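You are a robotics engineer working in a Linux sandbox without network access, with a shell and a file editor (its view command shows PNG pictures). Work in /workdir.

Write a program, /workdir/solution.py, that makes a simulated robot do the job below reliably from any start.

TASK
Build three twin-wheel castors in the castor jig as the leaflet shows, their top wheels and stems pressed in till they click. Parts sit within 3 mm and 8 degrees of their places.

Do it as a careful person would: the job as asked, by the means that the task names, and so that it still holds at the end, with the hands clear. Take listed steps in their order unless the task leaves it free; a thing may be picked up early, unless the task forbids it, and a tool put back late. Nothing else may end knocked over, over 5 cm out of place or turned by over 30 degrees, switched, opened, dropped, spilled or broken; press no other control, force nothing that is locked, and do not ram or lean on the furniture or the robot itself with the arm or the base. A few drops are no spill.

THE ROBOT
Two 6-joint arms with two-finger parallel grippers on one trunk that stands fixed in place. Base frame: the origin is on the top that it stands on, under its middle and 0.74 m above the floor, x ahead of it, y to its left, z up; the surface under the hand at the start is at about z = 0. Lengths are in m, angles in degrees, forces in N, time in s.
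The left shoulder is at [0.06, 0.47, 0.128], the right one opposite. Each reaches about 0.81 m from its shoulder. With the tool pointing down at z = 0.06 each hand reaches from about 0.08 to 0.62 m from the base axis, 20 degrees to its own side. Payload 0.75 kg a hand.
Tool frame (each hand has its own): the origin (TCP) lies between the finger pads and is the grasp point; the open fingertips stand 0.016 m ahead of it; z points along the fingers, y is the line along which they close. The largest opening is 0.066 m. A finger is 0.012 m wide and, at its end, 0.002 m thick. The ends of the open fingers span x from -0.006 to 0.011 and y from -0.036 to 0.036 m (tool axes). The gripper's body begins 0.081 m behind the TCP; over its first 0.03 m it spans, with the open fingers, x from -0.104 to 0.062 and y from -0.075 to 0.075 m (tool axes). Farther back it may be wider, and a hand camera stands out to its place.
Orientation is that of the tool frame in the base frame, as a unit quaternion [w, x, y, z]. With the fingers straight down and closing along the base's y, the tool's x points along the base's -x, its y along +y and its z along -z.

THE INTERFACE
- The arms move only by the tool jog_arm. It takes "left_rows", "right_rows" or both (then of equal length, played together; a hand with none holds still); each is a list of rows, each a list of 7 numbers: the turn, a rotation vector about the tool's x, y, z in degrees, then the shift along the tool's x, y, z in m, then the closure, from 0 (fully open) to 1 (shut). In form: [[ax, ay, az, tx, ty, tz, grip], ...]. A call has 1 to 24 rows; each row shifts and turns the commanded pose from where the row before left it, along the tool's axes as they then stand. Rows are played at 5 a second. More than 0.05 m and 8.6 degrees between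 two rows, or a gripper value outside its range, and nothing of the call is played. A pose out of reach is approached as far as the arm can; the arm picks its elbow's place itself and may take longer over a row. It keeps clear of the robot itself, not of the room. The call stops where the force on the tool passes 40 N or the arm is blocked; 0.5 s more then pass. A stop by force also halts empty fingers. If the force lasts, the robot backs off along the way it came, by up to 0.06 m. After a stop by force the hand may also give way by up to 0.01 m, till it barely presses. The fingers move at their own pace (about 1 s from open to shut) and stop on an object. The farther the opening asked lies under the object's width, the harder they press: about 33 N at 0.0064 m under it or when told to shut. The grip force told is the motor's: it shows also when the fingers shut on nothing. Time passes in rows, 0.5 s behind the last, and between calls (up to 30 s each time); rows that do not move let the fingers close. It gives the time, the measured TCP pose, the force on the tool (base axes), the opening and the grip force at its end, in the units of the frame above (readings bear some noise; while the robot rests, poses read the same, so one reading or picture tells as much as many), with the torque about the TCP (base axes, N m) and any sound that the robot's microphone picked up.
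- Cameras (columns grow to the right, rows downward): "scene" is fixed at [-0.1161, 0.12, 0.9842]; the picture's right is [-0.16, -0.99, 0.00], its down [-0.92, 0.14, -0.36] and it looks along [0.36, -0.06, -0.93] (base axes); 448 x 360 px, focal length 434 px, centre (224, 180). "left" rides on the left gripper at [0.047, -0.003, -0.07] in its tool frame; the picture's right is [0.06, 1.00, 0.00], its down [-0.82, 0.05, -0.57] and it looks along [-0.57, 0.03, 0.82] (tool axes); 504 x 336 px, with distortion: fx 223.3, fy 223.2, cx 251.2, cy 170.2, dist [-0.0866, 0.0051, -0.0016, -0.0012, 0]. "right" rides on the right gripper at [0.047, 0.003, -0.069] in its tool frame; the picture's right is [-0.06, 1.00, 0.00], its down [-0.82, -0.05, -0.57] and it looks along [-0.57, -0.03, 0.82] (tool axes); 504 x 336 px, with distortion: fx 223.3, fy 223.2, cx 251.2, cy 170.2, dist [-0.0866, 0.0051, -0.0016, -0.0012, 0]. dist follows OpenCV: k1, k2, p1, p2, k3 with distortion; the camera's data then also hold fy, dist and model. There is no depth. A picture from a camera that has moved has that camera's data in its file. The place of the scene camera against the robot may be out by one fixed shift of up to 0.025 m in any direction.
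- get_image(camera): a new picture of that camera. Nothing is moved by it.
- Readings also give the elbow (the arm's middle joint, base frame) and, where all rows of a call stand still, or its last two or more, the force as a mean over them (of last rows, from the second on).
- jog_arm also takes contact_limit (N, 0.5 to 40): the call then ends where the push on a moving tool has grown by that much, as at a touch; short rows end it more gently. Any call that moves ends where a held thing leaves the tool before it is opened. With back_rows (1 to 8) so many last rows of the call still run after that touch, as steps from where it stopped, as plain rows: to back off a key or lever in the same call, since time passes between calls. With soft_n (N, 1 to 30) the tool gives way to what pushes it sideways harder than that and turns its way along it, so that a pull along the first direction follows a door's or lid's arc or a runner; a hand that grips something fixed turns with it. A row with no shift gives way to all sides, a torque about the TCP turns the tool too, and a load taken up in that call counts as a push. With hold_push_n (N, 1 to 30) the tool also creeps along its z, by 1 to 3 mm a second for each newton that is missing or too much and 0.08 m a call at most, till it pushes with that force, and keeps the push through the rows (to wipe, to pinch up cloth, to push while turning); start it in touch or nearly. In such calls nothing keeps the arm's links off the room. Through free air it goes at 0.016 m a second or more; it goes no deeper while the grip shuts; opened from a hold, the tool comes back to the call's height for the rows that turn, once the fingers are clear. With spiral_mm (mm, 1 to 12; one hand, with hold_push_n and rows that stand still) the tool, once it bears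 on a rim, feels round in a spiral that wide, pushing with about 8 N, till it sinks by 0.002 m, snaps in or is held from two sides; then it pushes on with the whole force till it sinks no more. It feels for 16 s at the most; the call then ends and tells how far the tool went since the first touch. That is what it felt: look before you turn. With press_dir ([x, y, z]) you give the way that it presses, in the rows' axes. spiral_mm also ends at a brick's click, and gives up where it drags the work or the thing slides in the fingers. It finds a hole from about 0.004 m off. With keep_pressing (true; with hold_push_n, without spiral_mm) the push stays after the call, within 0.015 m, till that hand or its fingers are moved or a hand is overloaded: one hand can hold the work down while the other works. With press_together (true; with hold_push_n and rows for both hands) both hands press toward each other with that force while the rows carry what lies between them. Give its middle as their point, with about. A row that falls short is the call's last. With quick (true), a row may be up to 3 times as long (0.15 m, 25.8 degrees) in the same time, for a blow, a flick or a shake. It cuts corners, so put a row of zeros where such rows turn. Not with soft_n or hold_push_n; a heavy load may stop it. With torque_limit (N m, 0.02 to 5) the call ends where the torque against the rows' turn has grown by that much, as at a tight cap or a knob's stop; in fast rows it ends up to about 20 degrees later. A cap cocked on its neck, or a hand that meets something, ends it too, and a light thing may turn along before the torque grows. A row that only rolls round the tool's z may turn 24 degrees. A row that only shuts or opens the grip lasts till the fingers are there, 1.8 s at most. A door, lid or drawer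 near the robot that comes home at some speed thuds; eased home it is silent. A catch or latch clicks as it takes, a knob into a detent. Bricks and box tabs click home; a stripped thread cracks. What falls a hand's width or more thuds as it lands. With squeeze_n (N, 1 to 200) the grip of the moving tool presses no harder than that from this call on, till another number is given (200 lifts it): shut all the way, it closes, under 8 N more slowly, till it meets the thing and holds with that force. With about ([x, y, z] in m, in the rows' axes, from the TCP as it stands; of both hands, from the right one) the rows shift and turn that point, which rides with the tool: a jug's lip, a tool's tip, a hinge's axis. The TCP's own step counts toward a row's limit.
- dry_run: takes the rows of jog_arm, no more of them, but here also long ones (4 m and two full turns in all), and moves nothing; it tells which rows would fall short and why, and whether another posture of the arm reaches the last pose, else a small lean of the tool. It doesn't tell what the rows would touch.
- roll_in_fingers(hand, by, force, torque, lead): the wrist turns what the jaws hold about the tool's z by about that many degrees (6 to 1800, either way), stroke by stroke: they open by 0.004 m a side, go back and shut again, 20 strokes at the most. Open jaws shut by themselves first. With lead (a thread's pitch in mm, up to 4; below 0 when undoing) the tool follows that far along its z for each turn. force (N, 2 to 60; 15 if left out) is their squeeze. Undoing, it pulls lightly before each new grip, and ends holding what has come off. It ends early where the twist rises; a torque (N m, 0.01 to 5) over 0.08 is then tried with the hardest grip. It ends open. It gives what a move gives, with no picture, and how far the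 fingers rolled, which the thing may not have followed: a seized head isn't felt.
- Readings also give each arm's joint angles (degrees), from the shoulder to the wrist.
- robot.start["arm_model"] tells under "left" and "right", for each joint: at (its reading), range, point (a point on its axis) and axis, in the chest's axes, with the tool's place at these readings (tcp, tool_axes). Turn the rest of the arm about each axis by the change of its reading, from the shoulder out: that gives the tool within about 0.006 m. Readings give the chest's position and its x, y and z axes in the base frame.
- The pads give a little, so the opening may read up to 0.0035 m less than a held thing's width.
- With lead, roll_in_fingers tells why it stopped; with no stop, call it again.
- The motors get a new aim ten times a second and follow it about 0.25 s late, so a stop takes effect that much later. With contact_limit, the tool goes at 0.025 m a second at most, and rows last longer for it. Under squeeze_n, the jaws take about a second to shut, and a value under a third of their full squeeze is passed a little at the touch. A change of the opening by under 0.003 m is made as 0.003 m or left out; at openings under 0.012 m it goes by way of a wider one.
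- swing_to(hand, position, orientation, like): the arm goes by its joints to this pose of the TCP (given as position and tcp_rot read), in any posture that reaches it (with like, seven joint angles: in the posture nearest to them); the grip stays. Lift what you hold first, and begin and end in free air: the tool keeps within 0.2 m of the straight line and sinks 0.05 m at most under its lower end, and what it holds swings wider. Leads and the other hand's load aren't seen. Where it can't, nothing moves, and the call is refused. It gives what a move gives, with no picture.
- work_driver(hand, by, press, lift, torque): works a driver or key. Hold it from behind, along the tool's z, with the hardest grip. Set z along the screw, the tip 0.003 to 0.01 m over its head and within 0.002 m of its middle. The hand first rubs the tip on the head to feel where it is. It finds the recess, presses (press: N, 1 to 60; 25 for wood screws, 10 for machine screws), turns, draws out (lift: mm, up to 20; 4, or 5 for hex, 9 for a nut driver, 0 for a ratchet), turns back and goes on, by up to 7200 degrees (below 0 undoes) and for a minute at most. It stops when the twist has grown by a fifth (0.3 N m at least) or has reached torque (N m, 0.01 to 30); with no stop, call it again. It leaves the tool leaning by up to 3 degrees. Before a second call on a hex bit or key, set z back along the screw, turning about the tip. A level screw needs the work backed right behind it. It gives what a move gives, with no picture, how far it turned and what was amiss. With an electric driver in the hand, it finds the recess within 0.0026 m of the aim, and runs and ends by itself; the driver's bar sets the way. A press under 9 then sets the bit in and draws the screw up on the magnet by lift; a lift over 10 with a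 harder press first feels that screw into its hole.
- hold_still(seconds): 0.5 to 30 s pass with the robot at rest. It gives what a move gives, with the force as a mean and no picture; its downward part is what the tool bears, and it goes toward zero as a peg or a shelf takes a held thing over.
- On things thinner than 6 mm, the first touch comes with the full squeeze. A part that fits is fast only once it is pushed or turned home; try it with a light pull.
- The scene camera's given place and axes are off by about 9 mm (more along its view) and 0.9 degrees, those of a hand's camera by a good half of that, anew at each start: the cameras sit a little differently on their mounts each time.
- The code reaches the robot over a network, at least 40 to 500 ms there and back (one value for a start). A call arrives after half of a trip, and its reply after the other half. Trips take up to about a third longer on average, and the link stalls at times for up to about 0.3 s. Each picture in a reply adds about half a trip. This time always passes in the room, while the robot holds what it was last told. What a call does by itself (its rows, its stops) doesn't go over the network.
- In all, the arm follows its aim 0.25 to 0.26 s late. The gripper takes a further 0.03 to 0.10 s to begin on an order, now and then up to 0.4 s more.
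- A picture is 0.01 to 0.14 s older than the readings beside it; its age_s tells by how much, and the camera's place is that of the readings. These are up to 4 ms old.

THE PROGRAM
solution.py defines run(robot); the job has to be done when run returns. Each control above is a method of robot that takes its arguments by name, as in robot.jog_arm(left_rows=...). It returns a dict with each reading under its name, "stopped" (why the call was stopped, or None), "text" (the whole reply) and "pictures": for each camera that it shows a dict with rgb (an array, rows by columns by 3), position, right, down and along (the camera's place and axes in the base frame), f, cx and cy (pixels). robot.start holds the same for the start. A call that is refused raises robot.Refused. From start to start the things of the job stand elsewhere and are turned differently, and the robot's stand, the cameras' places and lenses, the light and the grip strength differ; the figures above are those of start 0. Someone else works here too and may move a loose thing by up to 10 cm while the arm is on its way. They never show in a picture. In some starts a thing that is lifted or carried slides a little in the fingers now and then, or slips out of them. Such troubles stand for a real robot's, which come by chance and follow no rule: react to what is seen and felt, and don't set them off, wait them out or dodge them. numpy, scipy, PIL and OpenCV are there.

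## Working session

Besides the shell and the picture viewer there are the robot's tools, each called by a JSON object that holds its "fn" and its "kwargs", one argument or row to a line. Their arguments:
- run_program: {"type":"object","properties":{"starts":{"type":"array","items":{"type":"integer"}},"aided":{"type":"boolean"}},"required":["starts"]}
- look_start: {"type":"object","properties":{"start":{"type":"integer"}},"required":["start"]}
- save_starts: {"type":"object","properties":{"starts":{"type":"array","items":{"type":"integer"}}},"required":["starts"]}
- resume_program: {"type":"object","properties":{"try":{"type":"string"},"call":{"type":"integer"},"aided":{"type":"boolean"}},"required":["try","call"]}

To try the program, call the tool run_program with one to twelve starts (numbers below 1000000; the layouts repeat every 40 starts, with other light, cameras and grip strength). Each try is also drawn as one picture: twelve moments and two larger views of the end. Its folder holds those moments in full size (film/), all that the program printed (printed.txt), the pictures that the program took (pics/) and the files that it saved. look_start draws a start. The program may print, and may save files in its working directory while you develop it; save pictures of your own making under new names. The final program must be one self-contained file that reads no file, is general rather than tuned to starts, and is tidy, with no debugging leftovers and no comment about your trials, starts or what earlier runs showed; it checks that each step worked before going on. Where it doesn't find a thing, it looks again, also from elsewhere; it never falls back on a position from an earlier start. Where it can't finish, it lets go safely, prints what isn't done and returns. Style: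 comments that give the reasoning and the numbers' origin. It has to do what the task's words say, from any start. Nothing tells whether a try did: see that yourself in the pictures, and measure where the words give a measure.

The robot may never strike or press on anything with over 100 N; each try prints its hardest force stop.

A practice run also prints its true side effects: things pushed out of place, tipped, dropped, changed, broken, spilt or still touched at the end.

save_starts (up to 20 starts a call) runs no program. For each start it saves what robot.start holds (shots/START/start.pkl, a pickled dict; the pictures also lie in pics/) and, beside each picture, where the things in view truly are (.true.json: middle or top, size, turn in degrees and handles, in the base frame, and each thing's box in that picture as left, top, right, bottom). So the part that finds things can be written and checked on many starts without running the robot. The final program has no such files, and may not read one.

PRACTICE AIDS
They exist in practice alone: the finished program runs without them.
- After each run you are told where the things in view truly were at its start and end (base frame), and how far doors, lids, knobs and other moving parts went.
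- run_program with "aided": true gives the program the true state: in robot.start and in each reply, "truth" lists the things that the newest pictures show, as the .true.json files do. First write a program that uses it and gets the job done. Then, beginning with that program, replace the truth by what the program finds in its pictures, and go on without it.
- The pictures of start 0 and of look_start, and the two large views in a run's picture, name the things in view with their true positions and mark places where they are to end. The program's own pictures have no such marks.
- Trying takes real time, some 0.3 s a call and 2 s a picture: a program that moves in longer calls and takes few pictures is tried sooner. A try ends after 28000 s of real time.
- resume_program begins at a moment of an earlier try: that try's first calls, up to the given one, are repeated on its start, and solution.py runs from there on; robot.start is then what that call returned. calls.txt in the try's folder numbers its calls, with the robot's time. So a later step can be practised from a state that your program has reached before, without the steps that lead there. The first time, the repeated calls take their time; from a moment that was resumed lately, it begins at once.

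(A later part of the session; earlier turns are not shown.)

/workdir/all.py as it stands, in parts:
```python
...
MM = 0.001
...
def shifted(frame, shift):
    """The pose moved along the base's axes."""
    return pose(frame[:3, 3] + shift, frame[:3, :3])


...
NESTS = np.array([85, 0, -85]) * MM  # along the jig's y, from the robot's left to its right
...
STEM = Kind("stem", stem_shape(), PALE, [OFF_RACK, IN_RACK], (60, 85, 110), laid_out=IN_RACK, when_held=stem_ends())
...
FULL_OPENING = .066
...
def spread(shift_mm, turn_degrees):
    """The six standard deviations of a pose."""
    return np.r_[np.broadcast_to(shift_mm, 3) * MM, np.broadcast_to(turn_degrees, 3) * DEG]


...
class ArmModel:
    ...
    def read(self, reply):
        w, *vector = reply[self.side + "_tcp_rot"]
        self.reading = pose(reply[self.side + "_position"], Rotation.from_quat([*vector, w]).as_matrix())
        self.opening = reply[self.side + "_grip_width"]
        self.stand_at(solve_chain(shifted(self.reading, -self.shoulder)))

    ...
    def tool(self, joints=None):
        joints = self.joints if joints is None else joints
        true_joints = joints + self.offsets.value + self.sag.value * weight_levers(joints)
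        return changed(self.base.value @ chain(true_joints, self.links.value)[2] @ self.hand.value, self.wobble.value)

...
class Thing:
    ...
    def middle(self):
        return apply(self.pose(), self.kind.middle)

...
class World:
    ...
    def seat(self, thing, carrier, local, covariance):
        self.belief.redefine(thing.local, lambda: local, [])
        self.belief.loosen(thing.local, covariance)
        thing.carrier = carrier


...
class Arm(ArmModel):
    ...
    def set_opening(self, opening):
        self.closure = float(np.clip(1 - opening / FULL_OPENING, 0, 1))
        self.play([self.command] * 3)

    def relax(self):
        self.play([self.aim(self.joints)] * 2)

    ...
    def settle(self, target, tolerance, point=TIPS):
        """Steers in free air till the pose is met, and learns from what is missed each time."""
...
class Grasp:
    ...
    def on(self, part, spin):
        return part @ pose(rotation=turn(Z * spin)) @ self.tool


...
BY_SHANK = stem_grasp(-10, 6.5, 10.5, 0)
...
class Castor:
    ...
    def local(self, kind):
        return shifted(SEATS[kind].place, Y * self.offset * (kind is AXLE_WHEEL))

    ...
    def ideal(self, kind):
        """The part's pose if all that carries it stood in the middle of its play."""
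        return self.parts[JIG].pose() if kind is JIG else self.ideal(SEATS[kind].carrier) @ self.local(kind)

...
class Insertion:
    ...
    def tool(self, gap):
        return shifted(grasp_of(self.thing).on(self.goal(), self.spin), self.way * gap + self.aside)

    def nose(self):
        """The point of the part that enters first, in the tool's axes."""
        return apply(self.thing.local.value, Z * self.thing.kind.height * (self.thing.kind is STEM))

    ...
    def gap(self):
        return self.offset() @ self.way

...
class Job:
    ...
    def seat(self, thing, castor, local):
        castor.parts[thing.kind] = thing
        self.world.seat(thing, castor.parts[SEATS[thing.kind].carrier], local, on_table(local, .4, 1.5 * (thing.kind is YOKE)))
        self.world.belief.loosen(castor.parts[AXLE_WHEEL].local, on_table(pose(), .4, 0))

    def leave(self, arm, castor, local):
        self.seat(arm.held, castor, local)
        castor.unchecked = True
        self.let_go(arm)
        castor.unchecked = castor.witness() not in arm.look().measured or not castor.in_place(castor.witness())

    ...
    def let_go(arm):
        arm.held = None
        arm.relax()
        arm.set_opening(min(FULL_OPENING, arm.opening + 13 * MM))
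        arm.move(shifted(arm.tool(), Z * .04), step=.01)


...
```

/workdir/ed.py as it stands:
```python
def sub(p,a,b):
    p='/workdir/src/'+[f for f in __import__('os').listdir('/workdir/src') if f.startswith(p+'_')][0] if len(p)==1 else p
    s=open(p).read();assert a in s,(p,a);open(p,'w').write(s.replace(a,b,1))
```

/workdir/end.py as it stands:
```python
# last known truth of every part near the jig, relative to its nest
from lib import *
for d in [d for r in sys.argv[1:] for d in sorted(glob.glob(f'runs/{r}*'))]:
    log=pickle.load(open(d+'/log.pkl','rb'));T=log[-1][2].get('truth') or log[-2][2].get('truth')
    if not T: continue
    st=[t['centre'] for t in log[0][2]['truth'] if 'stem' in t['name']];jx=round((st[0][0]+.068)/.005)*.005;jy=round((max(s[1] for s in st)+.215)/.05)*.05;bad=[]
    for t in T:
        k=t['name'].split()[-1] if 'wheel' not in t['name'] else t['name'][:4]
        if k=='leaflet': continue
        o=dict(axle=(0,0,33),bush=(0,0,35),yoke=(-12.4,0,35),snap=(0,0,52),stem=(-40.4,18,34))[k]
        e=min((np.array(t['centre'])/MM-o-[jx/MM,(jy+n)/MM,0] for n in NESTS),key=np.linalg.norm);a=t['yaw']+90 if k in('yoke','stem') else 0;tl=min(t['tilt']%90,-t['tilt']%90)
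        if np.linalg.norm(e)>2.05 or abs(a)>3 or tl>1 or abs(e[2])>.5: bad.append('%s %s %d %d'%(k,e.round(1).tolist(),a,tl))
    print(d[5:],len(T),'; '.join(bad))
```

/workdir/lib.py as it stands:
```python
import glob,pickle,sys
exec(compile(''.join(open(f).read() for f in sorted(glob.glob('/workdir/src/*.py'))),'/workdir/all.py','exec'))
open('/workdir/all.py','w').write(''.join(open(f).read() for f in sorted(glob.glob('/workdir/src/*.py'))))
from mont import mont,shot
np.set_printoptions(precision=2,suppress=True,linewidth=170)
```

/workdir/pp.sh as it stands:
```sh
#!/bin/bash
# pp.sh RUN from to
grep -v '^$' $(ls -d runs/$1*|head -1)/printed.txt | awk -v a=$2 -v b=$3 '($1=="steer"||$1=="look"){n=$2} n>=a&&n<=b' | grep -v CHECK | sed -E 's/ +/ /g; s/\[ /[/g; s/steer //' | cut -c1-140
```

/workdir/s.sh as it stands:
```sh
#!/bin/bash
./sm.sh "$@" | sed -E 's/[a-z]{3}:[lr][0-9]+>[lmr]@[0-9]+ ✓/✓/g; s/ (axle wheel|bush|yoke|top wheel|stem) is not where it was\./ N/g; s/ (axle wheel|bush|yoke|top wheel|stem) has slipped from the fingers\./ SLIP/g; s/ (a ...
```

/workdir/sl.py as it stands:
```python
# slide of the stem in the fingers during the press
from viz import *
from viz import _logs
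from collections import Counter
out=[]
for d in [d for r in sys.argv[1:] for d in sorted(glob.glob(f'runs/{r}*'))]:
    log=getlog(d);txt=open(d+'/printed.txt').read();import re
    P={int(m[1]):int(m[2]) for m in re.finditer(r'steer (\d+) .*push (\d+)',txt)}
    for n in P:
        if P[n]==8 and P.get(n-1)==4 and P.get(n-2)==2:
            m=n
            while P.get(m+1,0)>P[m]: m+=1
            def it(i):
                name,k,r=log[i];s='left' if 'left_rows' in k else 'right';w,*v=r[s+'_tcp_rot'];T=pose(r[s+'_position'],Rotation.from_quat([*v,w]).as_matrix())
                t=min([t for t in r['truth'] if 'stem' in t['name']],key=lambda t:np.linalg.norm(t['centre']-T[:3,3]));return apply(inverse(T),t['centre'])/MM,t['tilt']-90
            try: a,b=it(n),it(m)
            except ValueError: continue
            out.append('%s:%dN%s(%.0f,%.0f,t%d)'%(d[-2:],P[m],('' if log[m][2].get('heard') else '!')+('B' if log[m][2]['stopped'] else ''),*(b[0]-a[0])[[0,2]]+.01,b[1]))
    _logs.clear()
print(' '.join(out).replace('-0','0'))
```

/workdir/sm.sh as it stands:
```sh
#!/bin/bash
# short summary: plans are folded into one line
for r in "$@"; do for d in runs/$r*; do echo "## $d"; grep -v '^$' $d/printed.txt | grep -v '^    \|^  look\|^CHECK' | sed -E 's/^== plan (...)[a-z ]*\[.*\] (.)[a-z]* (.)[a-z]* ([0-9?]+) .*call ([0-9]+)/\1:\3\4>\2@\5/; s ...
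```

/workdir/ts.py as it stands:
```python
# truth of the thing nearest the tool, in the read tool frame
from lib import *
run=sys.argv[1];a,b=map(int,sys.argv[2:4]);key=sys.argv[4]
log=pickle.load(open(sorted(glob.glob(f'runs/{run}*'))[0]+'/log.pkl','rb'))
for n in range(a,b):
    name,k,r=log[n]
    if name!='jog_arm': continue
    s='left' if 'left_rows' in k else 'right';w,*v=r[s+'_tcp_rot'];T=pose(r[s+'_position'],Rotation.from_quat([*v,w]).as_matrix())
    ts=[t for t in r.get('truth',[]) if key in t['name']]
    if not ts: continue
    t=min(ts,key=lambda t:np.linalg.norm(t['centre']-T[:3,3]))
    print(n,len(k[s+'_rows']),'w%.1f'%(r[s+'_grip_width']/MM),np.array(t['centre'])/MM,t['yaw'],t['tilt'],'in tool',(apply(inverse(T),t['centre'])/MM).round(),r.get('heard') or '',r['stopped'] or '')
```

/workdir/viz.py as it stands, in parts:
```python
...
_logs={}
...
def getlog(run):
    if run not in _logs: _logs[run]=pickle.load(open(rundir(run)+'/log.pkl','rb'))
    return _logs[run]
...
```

{"fn": "run_program", "kwargs": {
  "starts": [60,41,42,43,45,46],
  "aided": true
}}

```text
start 60: the program ran to its end; ended at 3366 s after 1335 calls; force stops 0; side effects: none; picture: runs/033_start60/film.png
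truly, at the start (base frame, m): axle wheel middle [0.154, 0.097, 0.021], turned 180.0 degrees; brass bush middle [0.37, -0.015, 0.008], turned 119.0 degrees; castor yoke middle [0.37, 0.194, 0.008], turned -76.0 degrees; axle wheel middle [0.186, 0.429, 0.021], turned -119.0 degrees; brass bush middle [0.379, 0.117, 0.008], turned -97.0 degrees; castor yoke middle [0.336, 0.332, 0.008], turned -99.0 degrees; axle wheel middle [0.519, 0.279, 0.021], turned -71.0 degrees; brass bush middle [0.213, 0.273, 0.008], turned 14.0 degrees; castor yoke middle [0.398, 0.458, 0.008], turned -63.0 degrees; snap wheel middle [0.484, -0.324, 0.008], turned -110.0 degrees; castor stem middle [0.237, -0.164, 0.021], turned -90.0 degrees; snap wheel middle [0.217, -0.032, 0.008], turned 3.0 degrees; castor stem middle [0.237, -0.211, 0.021], turned -90.0 degrees; snap wheel middle [0.26, -0.403, 0.008], turned 151.0 degrees; castor stem middle [0.237, -0.256, 0.021], turned -90.0 degrees; leaflet middle [0.554, 0.005, 0.133], turned -85.0 degrees
truly, at the end (base frame, m): axle wheel middle [0.305, 0.051, 0.033], turned -166.0 degrees; castor yoke middle [0.369, 0.194, 0.008], turned -76.0 degrees; axle wheel middle [0.305, -0.034, 0.033], turned -156.0 degrees; castor yoke middle [0.291, 0.135, 0.035], turned -90.0 degrees; axle wheel middle [0.305, 0.135, 0.033], turned 157.0 degrees; castor yoke middle [0.355, 0.246, 0.008], turned 22.0 degrees; snap wheel middle [0.484, -0.324, 0.008], turned -110.0 degrees; castor stem middle [0.237, -0.164, 0.021], turned -90.0 degrees; snap wheel middle [0.217, -0.032, 0.008], turned 3.0 degrees; castor stem middle [0.237, -0.211, 0.021], turned -90.0 degrees; snap wheel middle [0.26, -0.403, 0.008], turned 151.0 degrees; castor stem middle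 [0.237, -0.256, 0.021], turned -90.0 degrees; leaflet middle [0.554, 0.005, 0.133], turned -85.0 degrees

start 41: the program ran to its end; ended at 1418 s after 822 calls; force stops 0; side effects: none; picture: runs/033_start41/film.png
truly, at the start (base frame, m): axle wheel middle [0.335, 0.006, 0.021], turned 126.0 degrees; brass bush middle [0.326, 0.065, 0.008], turned 104.0 degrees; castor yoke middle [0.329, 0.225, 0.008], turned -60.0 degrees; axle wheel middle [0.231, 0.271, 0.021], turned -20.0 degrees; brass bush middle [0.129, 0.092, 0.008], turned -88.0 degrees; castor yoke middle [0.35, 0.344, 0.008], turned -82.0 degrees; axle wheel middle [0.242, 0.436, 0.021], turned -34.0 degrees; castor yoke middle [0.442, 0.364, 0.008], turned -92.0 degrees; snap wheel middle [0.101, -0.083, 0.008], turned -26.0 degrees; castor stem middle [0.187, -0.164, 0.021], turned -90.0 degrees; snap wheel middle [0.097, -0.321, 0.008], turned 72.0 degrees; castor stem middle [0.187, -0.211, 0.021], turned -90.0 degrees; snap wheel middle [0.385, -0.339, 0.008], turned 99.0 degrees; castor stem middle [0.187, -0.256, 0.021], turned -90.0 degrees; leaflet middle [0.533, 0.028, 0.133], turned -96.0 degrees
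truly, at the end (base frame, m): axle wheel middle [0.256, -0.035, 0.033], turned 112.0 degrees; castor yoke middle [0.243, -0.035, 0.035], turned -95.0 degrees; axle wheel middle [0.255, 0.05, 0.033], turned -49.0 degrees; castor yoke middle [0.242, 0.135, 0.035], turned -90.0 degrees; axle wheel middle [0.255, 0.135, 0.033], turned 132.0 degrees; castor yoke middle [0.243, 0.05, 0.035], turned -90.0 degrees; snap wheel middle [0.255, 0.135, 0.052], turned -11.0 degrees; castor stem middle [0.215, 0.068, 0.034], turned 88.0 degrees; snap wheel middle [0.256, -0.035, 0.052], turned 58.0 degrees; castor stem middle [0.217, -0.014, 0.034], turned -94.0 degrees; snap wheel middle [0.255, 0.05, 0.052], turned 145.0 degrees; castor stem middle [0.214, 0.154, 0.034], turned -90.0 degrees

start 42: the program ran to its end; ended at 4237 s after 1390 calls; force stops 0; side effects: none; picture: runs/033_start42/film.png
truly, at the start (base frame, m): axle wheel middle [0.303, 0.25, 0.021], turned 115.0 degrees; brass bush middle [0.139, -0.118, 0.008], turned 160.0 degrees; castor yoke middle [0.388, 0.091, 0.008], turned -103.0 degrees; axle wheel middle [0.513, 0.122, 0.021], turned 23.0 degrees; brass bush middle [0.17, 0.235, 0.008], turned -75.0 degrees; castor yoke middle [0.387, 0.199, 0.008], turned -105.0 degrees; axle wheel middle [0.232, 0.08, 0.021], turned 136.0 degrees; brass bush middle [0.155, 0.05, 0.008], turned 52.0 degrees; castor yoke middle [0.398, 0.324, 0.008], turned -49.0 degrees; snap wheel middle [0.4, -0.119, 0.008], turned -105.0 degrees; castor stem middle [0.237, -0.315, 0.021], turned -90.0 degrees; snap wheel middle [0.228, -0.202, 0.008], turned 7.0 degrees; castor stem middle [0.237, -0.361, 0.021], turned -90.0 degrees; snap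 wheel middle [0.08, -0.202, 0.008], turned 25.0 degrees; leaflet middle [0.587, -0.153, 0.133], turned -89.0 degrees
truly, at the end (base frame, m): axle wheel middle [0.306, -0.015, 0.033], turned 39.0 degrees; brass bush middle [0.306, -0.1, 0.035], turned 98.0 degrees; castor yoke middle [0.408, 0.121, 0.008], turned 102.0 degrees; axle wheel middle [0.306, -0.1, 0.033], turned -7.0 degrees; brass bush middle [0.306, -0.015, 0.035], turned -90.0 degrees; castor yoke middle [0.293, -0.015, 0.035], turned -90.0 degrees; axle wheel middle [0.305, -0.184, 0.033], turned 108.0 degrees; brass bush middle [0.305, -0.184, 0.035], turned 14.0 degrees; castor yoke middle [0.293, -0.101, 0.035], turned -90.0 degrees; snap wheel middle [0.4, -0.119, 0.008], turned -105.0 degrees; castor stem middle [0.237, -0.315, 0.021], turned -90.0 degrees; snap wheel middle [0.228, -0.202, 0.008], turned 7.0 degrees; castor stem middle [0.237, -0.361, 0.021], turned -90.0 degrees; snap wheel middle [0.08, -0.202, 0.008], turned 25.0 degrees; castor stem middle [0.237, -0.406, 0.021], turned -90.0 degrees; leaflet middle [0.587, -0.153, 0.133], turned -89.0 degrees

start 43: the program ran to its end; ended at 2029 s after 884 calls; force stops 0; side effects: none; picture: runs/033_start43/film.png
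truly, at the start (base frame, m): axle wheel middle [0.551, 0.332, 0.021], turned -170.0 degrees; brass bush middle [0.219, 0.043, 0.008], turned 106.0 degrees; castor yoke middle [0.382, 0.185, 0.008], turned -113.0 degrees; axle wheel middle [0.449, -0.011, 0.021], turned -174.0 degrees; brass bush middle [0.302, 0.367, 0.008], turned 160.0 degrees; castor yoke middle [0.334, 0.308, 0.008], turned -91.0 degrees; axle wheel middle [0.516, 0.199, 0.021], turned -27.0 degrees; brass bush middle [0.197, 0.225, 0.008], turned 114.0 degrees; castor yoke middle [0.422, 0.353, 0.008], turned -119.0 degrees; snap wheel middle [0.131, -0.266, 0.008], turned -106.0 degrees; castor stem middle [0.237, -0.215, 0.021], turned -90.0 degrees; snap wheel middle [0.149, 0.013, 0.008], turned -68.0 degrees; castor stem middle [0.237, -0.261, 0.021], turned -90.0 degrees; snap wheel middle [0.334, -0.416, 0.008], turned 118.0 degrees; castor stem middle [0.237, -0.306, 0.021], turned -90.0 degrees; leaflet middle [0.606, -0.077, 0.133], turned -92.0 degrees
truly, at the end (base frame, m): axle wheel middle [0.305, 0.085, 0.033], turned 146.0 degrees; castor yoke middle [0.292, 0.084, 0.035], turned -88.0 degrees; axle wheel middle [0.306, -0.085, 0.033], turned -145.0 degrees; castor yoke middle [0.294, -0.086, 0.035], turned -87.0 degrees; axle wheel middle [0.305, 0.0, 0.033], turned 153.0 degrees; castor yoke middle [0.293, 0.0, 0.035], turned -91.0 degrees; snap wheel middle [0.305, 0.0, 0.052], turned -106.0 degrees; castor stem middle [0.265, 0.019, 0.034], turned 88.0 degrees; snap wheel middle [0.305, 0.085, 0.052], turned -53.0 degrees; castor stem middle [0.37, -0.093, 0.008], turned -8.0 degrees; snap wheel middle [0.306, -0.085, 0.052], turned 158.0 degrees; castor stem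 middle [0.265, -0.07, 0.034], turned -86.0 degrees

start 45: the program ran to its end; ended at 1851 s after 666 calls; force stops 0; side effects: none; picture: runs/033_start45/film.png
truly, at the start (base frame, m): castor yoke middle [0.268, 0.176, 0.008], turned -119.0 degrees; axle wheel middle [0.593, 0.186, 0.021], turned -66.0 degrees; brass bush middle [0.404, 0.387, 0.008], turned 83.0 degrees; castor yoke middle [0.367, 0.218, 0.008], turned -100.0 degrees; axle wheel middle [0.228, 0.087, 0.021], turned -116.0 degrees; castor yoke middle [0.331, 0.394, 0.008], turned -68.0 degrees; snap wheel middle [0.043, -0.177, 0.008], turned -141.0 degrees; castor stem middle [0.237, -0.215, 0.021], turned -90.0 degrees; snap wheel middle [0.243, -0.488, 0.008], turned 37.0 degrees; castor stem middle [0.237, -0.261, 0.021], turned -90.0 degrees; snap wheel middle [0.352, -0.178, 0.008], turned 61.0 degrees; castor stem middle [0.237, -0.306, 0.021], turned -90.0 degrees; leaflet middle [0.557, -0.082, 0.133], turned -96.0 degrees
truly, at the end (base frame, m): axle wheel middle [0.305, 0.084, 0.033], turned -11.0 degrees; brass bush middle [0.305, -0.086, 0.035], turned -67.0 degrees; castor yoke middle [0.293, 0.0, 0.035], turned -90.0 degrees; axle wheel middle [0.305, -0.086, 0.033], turned -94.0 degrees; castor yoke middle [0.399, 0.081, 0.028], turned -37.0 degrees; axle wheel middle [0.305, 0.0, 0.033], turned -118.0 degrees; brass bush middle [0.305, 0.085, 0.035], turned 82.0 degrees; castor yoke middle [0.292, 0.085, 0.035], turned -91.0 degrees; snap wheel middle [0.043, -0.177, 0.008], turned -141.0 degrees; castor stem middle [0.237, -0.215, 0.021], turned -90.0 degrees; snap wheel middle [0.243, -0.488, 0.008], turned 37.0 degrees; castor stem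 middle [0.237, -0.261, 0.021], turned -90.0 degrees; snap wheel middle [0.352, -0.178, 0.008], turned 61.0 degrees; castor stem middle [0.237, -0.306, 0.021], turned -90.0 degrees

start 46: the program ran to its end; ended at 2547 s after 1163 calls; force stops 0; side effects: none; picture: runs/033_start46/film.png
truly, at the start (base frame, m): axle wheel middle [0.156, 0.077, 0.021], turned -40.0 degrees; brass bush middle [0.251, 0.289, 0.008], turned -34.0 degrees; castor yoke middle [0.241, 0.186, 0.008], turned -92.0 degrees; axle wheel middle [0.046, 0.273, 0.021], turned 36.0 degrees; brass bush middle [0.309, 0.39, 0.008], turned 26.0 degrees; castor yoke middle [0.351, 0.178, 0.008], turned -118.0 degrees; axle wheel middle [0.477, 0.225, 0.021], turned -35.0 degrees; brass bush middle [0.455, 0.298, 0.008], turned 116.0 degrees; castor yoke middle [0.306, 0.272, 0.008], turned -83.0 degrees; snap wheel middle [0.361, -0.132, 0.008], turned -25.0 degrees; castor stem middle [0.187, -0.264, 0.021], turned -90.0 degrees; snap wheel middle [0.327, -0.236, 0.008], turned 58.0 degrees; castor stem middle [0.187, -0.311, 0.021], turned -90.0 degrees; snap wheel middle [0.001, -0.252, 0.008], turned -10.0 degrees; castor stem middle [0.187, -0.356, 0.021], turned -90.0 degrees; leaflet middle [0.535, -0.106, 0.133], turned -94.0 degrees
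truly, at the end (base frame, m): axle wheel middle [0.256, -0.135, 0.033], turned -54.0 degrees; castor yoke middle [0.241, -0.05, 0.035], turned -92.0 degrees; axle wheel middle [0.255, -0.05, 0.033], turned 59.0 degrees; castor yoke middle [0.243, 0.035, 0.035], turned -90.0 degrees; axle wheel middle [0.256, 0.035, 0.033], turned -78.0 degrees; castor yoke middle [0.243, -0.136, 0.035], turned -90.0 degrees; snap wheel middle [0.256, 0.035, 0.052], turned -54.0 degrees; castor stem middle [0.216, 0.053, 0.034], turned -86.0 degrees; snap wheel middle [0.255, -0.05, 0.052], turned 73.0 degrees; castor stem middle [0.192, -0.295, 0.013], turned -90.0 degrees; snap wheel middle [0.256, -0.135, 0.052], turned -44.0 degrees; castor stem middle [0.215, -0.117, 0.034], turned -89.0 degrees
```

```bash
cd /workdir && ./s.sh 033; python end.py 033; python sl.py 033
```

```text
## runs/033_start41
axl:l0>m@19 DROP@30 SLIP EX@34(55a/125,z29,e25) ✓✓NOWAY EX@86(0/0,z21,e7) ✓EX@114(0/0,z8,e7) bus:l0>l@123 DROP@132 SLIP EX@138(0/0,z8,e7) bus:l0>l@148 DROP@158 SLIP EX@162(90/90,z7,e7) ✓✓bus:l?>m@226 T@239 bus:l0>m@247 N EX@249(90/90,z7,e7) bus:l?>m@259 ✓EX@284(0/90,z8,e7) ✓✓yok:l12>r@341 miss17 miss16 miss16 miss16 miss16 miss16 miss16 miss16 yoke has not gone in. T@437 chk1 EX@450(0/90,z8,e6) ✓✓top:l0>l@514 DROP@526 SLIP EX@536(0/0,z8,e6) ✓✓✓✓ste:r0>m@712 DROP@723 SLIP EX@728(83/97,z8,e6) ste:r1>m@738 DROP@748 SLIP EX@753(83/97,z8,e7) ✓chk1 chk1 chk1 
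## runs/033_start42
✓✓✓bus:r0>r@86 DROP@98 SLIP EX@104(90/90,z7,e6) bus:r0>m@113 DROP@123 SLIP EX@132(0/0,z8,e4) ✓✓bus:r?>m@195 ✓yok:l0>l@222 DROP@233 SLIP EX@238(none/90,z8,e6) EX@251(none/90,z8,e2) EX@267(none/90,z8,e328) EX@282(0/90,z8,e2) yok:l0>l@291 miss17 miss16 ✓yok:l14>m@338 T@347 ✓yok:l0>r@383 GRIP EX@394(none/90,z8,e11) EX@405(none/90,z8,e4) EX@416(none/90,z8,e8) EX@429(none/90,z8,e3) EX@440(none/90,z8,e3) EX@468(none/90,z8,e3) EX@482(none/90,z8,e10) EX@493(none/90,z35,e81) EX@512(none/90,z8,e3) Setback: no yoke is to be found. EX@528(none/90,z8,e3) EX@539(none/90,z8,e7) EX@548(none/90,z8,e332) EX@570(none/90,z8,e3) EX@584(none/90,z35,e77) EX@603(none/90,z8,e3) Setback: no yoke is to be found. EX@619(none/90,z8,e3) EX@630(none/90,z8,e8) EX@639(none/90,z8,e334) EX@647(none/90,z8,e11) EX@670(none/90,z8,e3) EX@684(none/90,z35,e83) EX@703(none/90,z8,e3) Setback: no yoke is to be found. EX@719(none/90
## runs/033_start43
✓✓✓bus:l0>l@99 DROP@110 SLIP EX@126(0/0,z8,e2) EX@135(0/0,z8,e3) bus:l0>l@144 DROP@153 SLIP EX@157(90/90,z7,e3) ✓✓bus:l?>r@214 T@223 bus:r0>r@231 N EX@235(90/90,z7,e4) bus:l?>r@245 ✓yok:l0>l@269 miss17 ✓yok:l0>m@302 miss16 ✓✓top:r0>r@362 DROP@373 SLIP EX@377(0/0,z8,e5) ✓✓✓EX@472(none/90,z21,e191) ste:r0>r@481 DROP@491 SLIP EX@496(83/97,z8,e3) ste:r0>r@506 DROP@516 SLIP EX@520(83/97,z8,e4) EX@529(83/97,z8,e4) ✓✓NOWAY EX@633(83/97,z8,e4) NOWAY EX@644(83/97,z8,e4) NOWAY EX@655(83/97,z8,e4) NOWAY EX@666(83/97,z8,e5) NOWAY EX@677(83/97,z8,e4) NOWAY EX@688(83/97,z8,e4) NOWAY EX@699(83/97,z8,e4) NOWAY EX@710(83/97,z8,e4) NOWAY EX@721(83/97,z8,e4) NOWAY EX@732(83/97,z8,e4) NOWAY EX@743(83/97,z8,e4) NOWAY EX@754(83/97,z8,e4) NOWAY EX@765(83/97,z8,e4) NOWAY EX@776(83/97,z8,e4) NOWAY EX@787(83/97,z8,e4) NOWAY EX@798(83/97,z8,e4) NOWAY EX@809(83/97,z8,e4) NOWAY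 EX@820(83/97,z8,e4) NOWAY EX@831(83/97
## runs/033_start45
✓✓NOWAY EX@64(0/0,z21,e6) ✓bus:l0>l@96 DROP@105 SLIP EX@117(0/0,z8,e2) bus:l0>l@126 DROP@138 SLIP EX@142(0/0,z8,e3) bus:l0>l@151 N EX@155(0/0,z8,e4) ✓✓✓✓yok:l0>m@264 DROP@273 SLIP EX@278(90a/90,z28,e3) yok:l14>m@288 miss17 ✓NOWAY EX@320(90a/90,z28,e3) NOWAY EX@331(90a/90,z28,e4) NOWAY EX@342(none/90,z28,e19) EX@364(91a/90,z28,e3) NOWAY EX@375(90a/90,z28,e4) NOWAY EX@386(90a/90,z28,e3) NOWAY EX@397(90a/90,z28,e4) NOWAY EX@408(90a/90,z28,e4) NOWAY EX@419(90a/90,z28,e4) NOWAY EX@430(90a/90,z28,e4) NOWAY EX@441(90a/90,z28,e4) NOWAY EX@452(90a/90,z28,e4) NOWAY EX@463(90a/90,z28,e4) NOWAY EX@474(90a/90,z28,e4) NOWAY EX@485(90a/90,z28,e4) NOWAY EX@496(90a/90,z28,e4) NOWAY EX@507(90a/90,z28,e4) NOWAY EX@518(90a/90,z28,e3) NOWAY EX@529(90a/90,z28,e4) NOWAY EX@540(none/90,z28,e19) EX@551(none/90,z35,e54) EX@590(none/90,z28,e31) EX@603(none/90,z28,e27) Setback: no yoke is to be found. EX@624(90a/90
## runs/033_start46
✓✓✓bus:l0>l@89 DROP@98 SLIP EX@108(0/180,z8,e10) bus:l0>l@117 DROP@127 SLIP EX@137(90/90,z7,e10) ✓✓bus:l?>r@191 ✓yok:l0>l@217 DROP@228 SLIP EX@238(0/90,z8,e9) yok:l0>l@247 miss13 miss12 miss13 miss14 miss13 miss14 miss15 miss17 yoke has not gone in. T@321 EX@328(none/130,z22,e49) bush of the left castor is not in its place. EX@364(71a/130,z22,e10) bus:r?>l@373 GRIP EX@397(64a/120,z22,e10) bus:r?>l@407 T@418 EX@426(none/90,z37,e13) axle wheel of the left castor is not in its place. EX@438(none/90,z37,e29) EX@449(0/0,z21,e10) ✓EX@479(0/180,z8,e10) ✓EX@510(0/90,z8,e10) ✓✓yok:r23>r@564 yoke has shifted in the fingers. T@578 chk1 EX@588(0/90,z8,e8) ✓top:r0>r@619 DROP@628 SLIP EX@634(0/0,z8,e9) ✓✓✓ste:r0>m@717 DROP@729 SLIP EX@743(83a/97,z13,e8) ste:r0>m@753 DROP@762 SLIP EX@766(83/97,z8,e10) ✓ste:l1>l@823 miss11 miss12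 miss13 fingers have missed the stem in its socket. chk1 ✓NOWAY EX@911(84a/
## runs/033_start60
✓✓axl:l6>r@77 axle wheel has shifted in the fingers. T@89 miss7 EX@99(0/0,z21,e4) ✓✓✓bus:r0>r@186 DROP@197 SLIP EX@201(0/180,z8,e4) bus:r0>r@210 DROP@222 SLIP EX@226(90/90,z7,e3) bus:r?>r@237 ✓✓yok:l0>m@281 DROP@290 SLIP EX@294(none/90,z8,e8) EX@315(none/90,z8,e8) EX@328(none/90,z8,e9) EX@352(none/90,z8,e8) EX@365(none/90,z8,e8) yok:l7>m@391 N EX@395(none/90,z8,e3) EX@407(none/90,z8,e24) EX@427(none/90,z8,e3) EX@448(none/90,z8,e4) Setback: no yoke is to be found. EX@481(none/90,z8,e25) EX@492(none/90,z8,e3) EX@514(none/90,z8,e4) Setback: no yoke is to be found. EX@547(none/90,z8,e24) EX@558(none/90,z8,e3) EX@579(none/90,z8,e4) Setback: no yoke is to be found. EX@612(none/90,z8,e25) EX@623(none/90,z8,e3) EX@644(none/90,z8,e4) Setback: no yoke is to be found. EX@677(none/90,z8,e24) EX@688(none/90,z8,e3) EX@709(none/90,z8,e4) Setback: no yoke is to be found. EX@742(none/90,z8,e24) EX@753(no
033_start41 14 yoke [0.4, 0.0, 0.0] -5 1; stem [0.4, 0.0, 0.0] 178 1; stem [2.4, 3.0, 0.0] -4 1
033_start42 16 yoke [115.4, 136.0, -27.0] 192 0; snap [95.0, -19.0, -44.0] 0 0; stem [-27.6, -148.0, -13.0] 0 0; snap [-77.0, -17.0, -44.0] 0 0; stem [-27.6, -194.0, -13.0] 0 0; snap [-225.0, -17.0, -44.0] 0 0; stem [-27.6, -239.0, -13.0] 0 0
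033_start43 12 stem [0.4, 1.0, 0.0] 178 1; stem [105.4, -26.0, -26.0] 82 7; stem [0.4, -3.0, 0.0] 4 1
033_start45 14 yoke [106.4, -4.0, -7.0] 53 0; snap [-262.0, -92.0, -44.0] 0 0; stem [-27.6, -148.0, -13.0] 0 0; snap [-62.0, -403.0, -44.0] 0 0; stem [-27.6, -194.0, -13.0] 0 0; snap [47.0, -93.0, -44.0] 0 0; stem [-27.6, -239.0, -13.0] 0 0
033_start46 12 stem [1.4, 0.0, 0.0] 4 1; stem [-22.6, -178.0, -21.0] 0 7
033_start60 16 yoke [76.4, 59.0, -27.0] 14 0; yoke [62.4, 111.0, -27.0] 112 0; snap [179.0, -289.0, -44.0] 0 0; stem [-27.6, -147.0, -13.0] 0 0; snap [-88.0, 3.0, -44.0] 0 0; stem [-27.6, -194.0, -13.0] 0 0; snap [-45.0, -368.0, -44.0] 0 0; stem [-27.6, -239.0, -13.0] 0 0
41:21N(1,0,t1) 41:17N(0,0,t3) 41:19N(1,-1,t3) 43:19N(2,-1,t3) 43:19N(2,0,t2) 46:17N(0,-1,t2) 46:21N(1,-1,t1)
```

```bash
cd /workdir && for d in runs/0[12]*; do if ! grep -q DROP $d/printed.txt; then grep -H "slipped\|shifted" $d/printed.txt | sed 's/.printed.txt:Setback: the//; s/runs.//; s/ \(from\|in\) the fingers//' ; fi; done | uniq -c; for d in runs/0[12]*; do grep -q DROP $d/printed.txt || grep -c "^DONE" $d/printed.txt; done | awk '{s+=$1}END{print s/15}'; ./pp.sh 033_start41 660 700 | grep -B3 -A9 snap; python ts.py 033_start41 670 690 stem | grep -B1 -A8 snap
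```

```text
      1 022_start5/printed.txt:    self.play([shifted(chain(aims)[2], self.shoulder)] * 2)
      1 023_start4 stem has slipped.
      1 024_start19/printed.txt:    self.play([shifted(chain(aims)[2], self.shoulder)] * 2)
      1 024_start20 bush has slipped.
      1 027_start31 stem has slipped.
      1 027_start32 stem has shifted.
      1 027_start35 stem has slipped.
      1 028_start44 yoke has shifted.
      1 028_start60 axle wheel has shifted.
      1 028_start60 axle wheel has slipped.
      1 029_start59 stem has shifted.
43
```

```bash
cd /workdir && cat > ac.py <<'E'
# what happens to the stem after its click
from viz import *
from viz import _logs
import re
for d in [d for r in sys.argv[1:] for d in sorted(glob.glob(f'runs/{r}*'))]:
    log=getlog(d);txt=open(d+'/printed.txt').read()
    S={int(m[1]):m[2].split() for m in re.finditer(r'steer (\d+) \[(.*?)\]',txt)}
    st=[t['centre'] for t in log[0][2]['truth'] if 'stem' in t['name']];jx=round((st[0][0]+.068)/.005)*.005;jy=round((max(s[1] for s in st)+.215)/.05)*.05
    for n,(name,k,r) in enumerate(log):
        if name!='jog_arm' or r.get('heard')!='snap': continue
        s='left' if 'left_rows' in k else 'right'
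        if r[s+'_grip_width']>.02: continue
        m=next(i for i in range(n,n+20) if log[i][2][s+'_grip_width']>.015);p=np.array(r[s+'_position']);o=''
        for i in range(n,m+2):
            t=min([t for t in log[i][2]['truth'] if 'stem' in t['name']],key=lambda t:np.linalg.norm(t['centre']-p))
            e=min((np.array(t['centre'])/MM-(-40,18,34)-[jx/MM,(jy+y)/MM,0] for y in NESTS),key=np.linalg.norm)
            o+=' %s%d,%d,%d/%d'%('open ' if i==m else '',*e.round(),t['yaw']+90)+('(y%s)'%S[i][1] if i in S else '')
        print(d[-2:],s[0],n,o)
    _logs.clear()
E
python ac.py 033 028_start7
```

```text
41 l 652  2,-2,1/1(y-1.9) 1,-2,1/1(y-2.1) 0,-2,1/1 0,0,1/0(y-0.4) 0,0,1/0 open 0,0,0/0 0,0,0/0
41 l 703  1,-2,0/1(y-2.3) 0,-2,0/2(y-2.5) 0,-2,0/1 0,-1,0/1(y-1.4) -1,0,1/1(y0.1) -1,1,1/1 open -1,1,0/0 -1,1,0/0
41 l 807  2,-1,0/177(y-1.1) 1,-2,1/178(y-1.7) 0,-1,0/178 0,0,1/178(y-0.3) -1,0,0/178 open 0,0,0/178 0,0,0/178
43 r 577  2,2,0/0(y0.6) 2,1,1/0(y0.3) 1,1,1/0 1,1,1/0 open 0,-3,0/4 0,-3,0/4
43 l 622  1,-2,0/178(y-2.3) 1,-2,2/180(y-2.5) 0,-2,3/180 0,0,2/180(y0.2) 0,0,2/180 open 0,1,0/178 0,1,0/178
46 r 815  2,1,0/2(y1.2) 1,1,1/2(y1.1) 1,1,1/1 0,-1,1/1(y-0.1) 0,-1,1/1 open 0,0,0/1 0,0,0/1
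46 l 900  2,-2,2/2(y-0.6) 2,-2,3/1(y-1.2) 1,-2,3/1 0,0,3/0(y0.2) 0,0,3/0 open 1,0,0/4 1,0,0/4
71 r 423  3,2,0/-1(y2.8) 2,0,1/0(y0.6) 1,0,1/0 open 1,0,0/-1 1,0,0/-1
71 r 474  3,1,0/0(y2.2) 1,-1,1/1(y-0.) 1,-1,2/0 open 0,-1,0/0 0,-1,0/0
71 r 524  1,0,0/-1(y1.1) 1,0,0/-1(y0.2) 0,0,0/-1 open 0,0,0/-1 0,0,0/-1
72 r 379  2,1,0/-1(y1.2) 2,0,1/-1(y0.5) 1,0,1/-1 open 1,0,0/-1 1,0,0/-1
72 l 425  1,-1,0/1(y-1.8) 1,-2,2/1(y-1.9) 1,-2,2/1 open 0,-1,0/2 0,-1,0/2
72 l 477  1,-1,1/2(y-1.9) 1,-1,2/1(y-1.8) 0,-1,2/1 open 0,-1,0/2 0,-1,0/2
73 r 381  2,1,0/-1(y0.2) 2,1,0/-1(y1.) 1,0,0/-1 open 1,0,0/-1 1,0,0/-1
73 r 425  2,2,0/-1(y1.4) 2,1,1/0(y1.) 1,1,1/0 open 1,1,0/-1 1,1,0/-1
73 l 481  1,-1,0/1(y-1.3) 1,-1,1/1(y-0.8) 0,-1,0/1 open 0,-1,0/1 0,-1,0/1
74 r 405  3,2,0/-1(y2.) 2,1,1/-1(y1.4) 1,2,1/-1 open 1,2,0/-1 1,2,0/-1
74 r 458  2,1,0/0(y2.) 2,0,0/0(y0.9) 1,0,0/0 open 1,0,0/0 1,0,0/0
74 r 504  2,0,0/-1(y0.7) 1,0,0/-1(y0.3) 1,0,0/-1 open 1,0,0/-1 1,0,0/-1
78 r 406  2,1,0/0(y0.3) 2,-1,4/0(y-0.7) 1,-1,4/0 open -1,0,0/-1 -1,0,0/-1
78 r 453  3,1,0/-1(y0.8) 2,1,1/-1(y1.2) 2,2,1/-1 open 2,2,0/-3 2,2,0/-3
78 l 501  1,-2,0/0(y-1.6) 1,-2,1/0(y-2.) 1,-2,1/0 open 0,-1,0/0 0,-1,0/0
```

```bash
cd /workdir && python - <<'E'
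from ed import sub
sub('j','''        arm.relax()
        arm.settle(shifted(insertion.tool(insertion.gap()), Z * .5 * MM), spread([2.5, .9, 1.5], [4, 3, 2]), insertion.nose())
        self.leave(arm, castor, castor.local(STEM))
''','''        self.leave(arm, castor, castor.local(STEM), squared_at=shifted(BY_SHANK.on(castor.ideal(STEM), 0), -X * 3 * MM))
''')
sub('j','''    def leave(self, arm, castor, local):
        self.seat(arm.held, castor, local)
        castor.unchecked = True
        self.let_go(arm)
''','''    def leave(self, arm, castor, local, squared_at=None):
        self.seat(arm.held, castor, local)
        castor.unchecked = True
        self.let_go(arm, squared_at)
''')
sub('j','''    def let_go(arm):
        arm.held = None
        arm.relax()
        arm.set_opening(min(FULL_OPENING, arm.opening + 13 * MM))
''','''    def let_go(arm, squared_at=None):
        """Opening fingers drag a part that they bear against. From `squared_at` they nudge it back to their middle."""
        width, arm.held = arm.opening, None
        arm.relax()
        arm.set_opening(width + 13 * MM)
        if squared_at is not None:
            arm.settle(squared_at, spread([1.5, .6, 2], [3, 3, 2]))
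            arm.set_opening(width + 2 * MM)
            arm.set_opening(width + 13 * MM)
''')
E
cat ex.py exv.py
```

```text
from viz import *
from viz import _logs
from multiprocessing import Pool
import time
def load(f):
    d=os.path.dirname(f);thing,ls=loads(open(f,'rb').read());L=[]
    for w,a,j,n in ls:
        a.finger_looks=9;lk=Look(w,a,picture(d,n));lk.joints=j;lk.n=n;L.append(lk)
    log=getlog(d);key={'axle wheel':'axle','top wheel':'snap'}.get(thing.kind.name,thing.kind.name)
    st=np.mean([t['centre'] for t in getlog(sorted(glob.glob('runs/*_'+d.split('_')[-1]))[0] if 0 else d)[0][2]['truth'] if 'stem' in t['name']],0)
    jig=pose([round((st[0]+.068)/.005)*.005,round((st[1]+.2605)/.05)*.05,0]);G=w.jig.pose()@inverse(jig)
    ts=[t for e in log[ls[0][3]:ls[-1][3]+1] for t in e[2].get('truth',[]) if key in t['name']]
    t=min(ts,key=lambda t:np.linalg.norm(apply(G,t['centre'])-thing.middle())) if ts else None
    if t: t=dict(t,centre=apply(G,t['centre']))
    if t and np.linalg.norm(t['centre']-thing.middle())>.045: t=None
    return thing,L,t
def one(f):
    thing,L,t=load(f);t0=time.time();lib.INFO=[];fr=free_pose(thing,L);k=thing.kind
    return f,k.name,t and (t['tilt'],round(t['centre'][2]/MM)),None if fr is None else (round(np.arccos(np.clip(fr[2,2],-1,1))/DEG),t and round(np.linalg.norm(apply(fr,k.middle)-t['centre'])/MM,1)),lib.INFO,round(time.time()-t0)
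import inspect
_s=inspect.getsource(lib.free_pose).replace('    return frame if','    INFO.extend([(round(m,2),round(np.arccos(np.clip(f[2,2],-1,1))/DEG)) for m,f in zip(merits,frames) if f is frames[-1] or not kind.agree(f,frames[-1],.004,.35)][-2:][::-1])\n    return frame if')
exec(_s,vars(lib));free_pose=lib.free_pose
if __name__=='__main__':
    fs=[f for r in sys.argv[2:] for f in sorted(glob.glob(f'runs/{r}*/ex_*.bin')) if loads(open(f,'rb').read())[0].kind.name[0] in sys.argv[1]]
    for r in Pool(2).imap(one,fs): print(r[0].split('start')[1].replace('/ex_0',':')[:-4],r[1][:2],*[str(x).replace('np.float64','').replace('(','').replace(')','').replace(', ','/') for x in r[2:5]],end=' | ')
from ex import *
ims=[]
for a in sys.argv[1:]:
    dots=a[0]=='+';r,n=a.strip('+').split(':');thing,L,t=load(rundir(r)+'/ex_%04d.bin'%int(n));k=thing.kind;lib.INFO=[]
    fr=free_pose(thing,L) if dots else None
    if fr is None: fr=k.placed(t['centre'] if t else thing.middle(),np.eye(3));dots=False
    ims+=[label(crop(l,k,inverse(l.camera())@fr,thing,165,1.3,dots),'%s %s'%(n,t and t['tilt'])) for l in L]+[np.zeros((165,165,3),np.uint8)]*(4-len(L))
mont(ims,8,'v/a.png')
```

```bash
cd /workdir && python exv.py 033_start41:+753 2>/dev/null; ls runs/033_start41/ex_* runs/033_start43/ex_* | head -20 | xargs -n1 basename | tr '\n' ' '; python exv.py +033_start41:754 033_start41:754 +033_start43:521 033_start43:530 033_start42:239 033_start42:395 033_start60:295 033_start60:396 033_start46:912 033_start45:321
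```

```text
ex_0035.bin ex_0087.bin ex_0115.bin ex_0139.bin ex_0163.bin ex_0250.bin ex_0285.bin ex_0452.bin ex_0538.bin ex_0730.bin ex_0755.bin ex_0127.bin ex_0136.bin ex_0158.bin ex_0237.bin ex_0378.bin ex_0473.bin ex_0498.bin ex_0521.bin ex_0531.bin Traceback (most recent call last):
  File "/workdir/exv.py", line 4, in <module>
    dots=a[0]=='+';r,n=a.strip('+').split(':');thing,L,t=load(rundir(r)+'/ex_%04d.bin'%int(n));k=thing.kind;lib.INFO=[]
                                                         ~~~~^^^^^^^^^^^^^^^^^^^^^^^^^^^^^^^^^
  File "/workdir/ex.py", line 6, in load
    d=os.path.dirname(f);thing,ls=loads(open(f,'rb').read());L=[]
                                        ~~~~^^^^^^^^
FileNotFoundError: [Errno 2] No such file or directory: '/workdir/runs/033_start41/ex_0754.bin'
```

View /workdir/v/a.png

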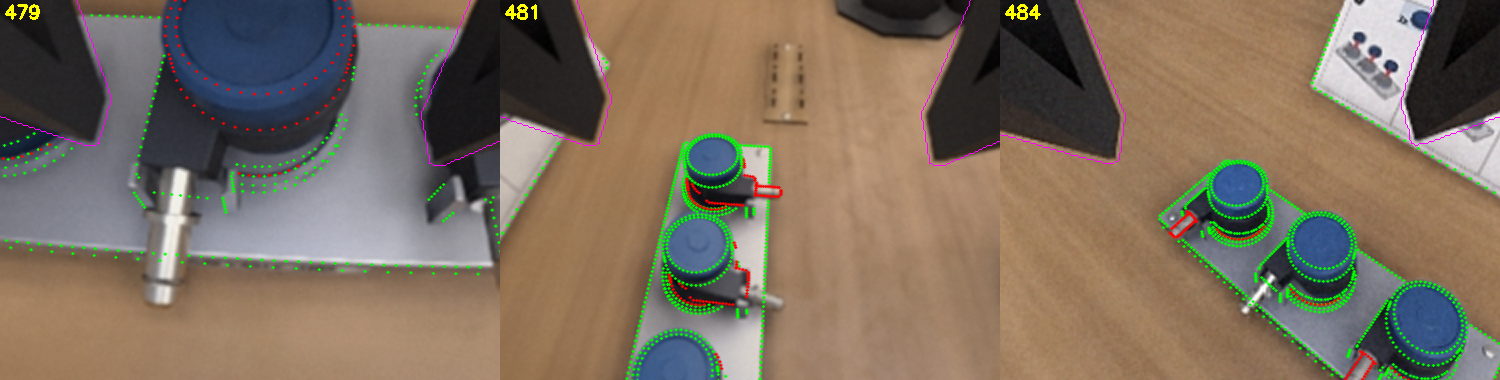

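```bash
cd /workdir && sed -i "s|load(rundir(r)+'/ex_%04d.bin'%int(n))|load(min(glob.glob(rundir(r)+'/ex_*.bin'),key=lambda f:abs(int(f[-8:-4])-int(n)-1)))|" exv.py; python exv.py +033_start41:754 033_start41:754 +033_start43:521 033_start43:530 033_start42:239 033_start42:395 033_start60:295 033_start60:396 033_start46:912 033_start45:321
```

```text
(no output)
```

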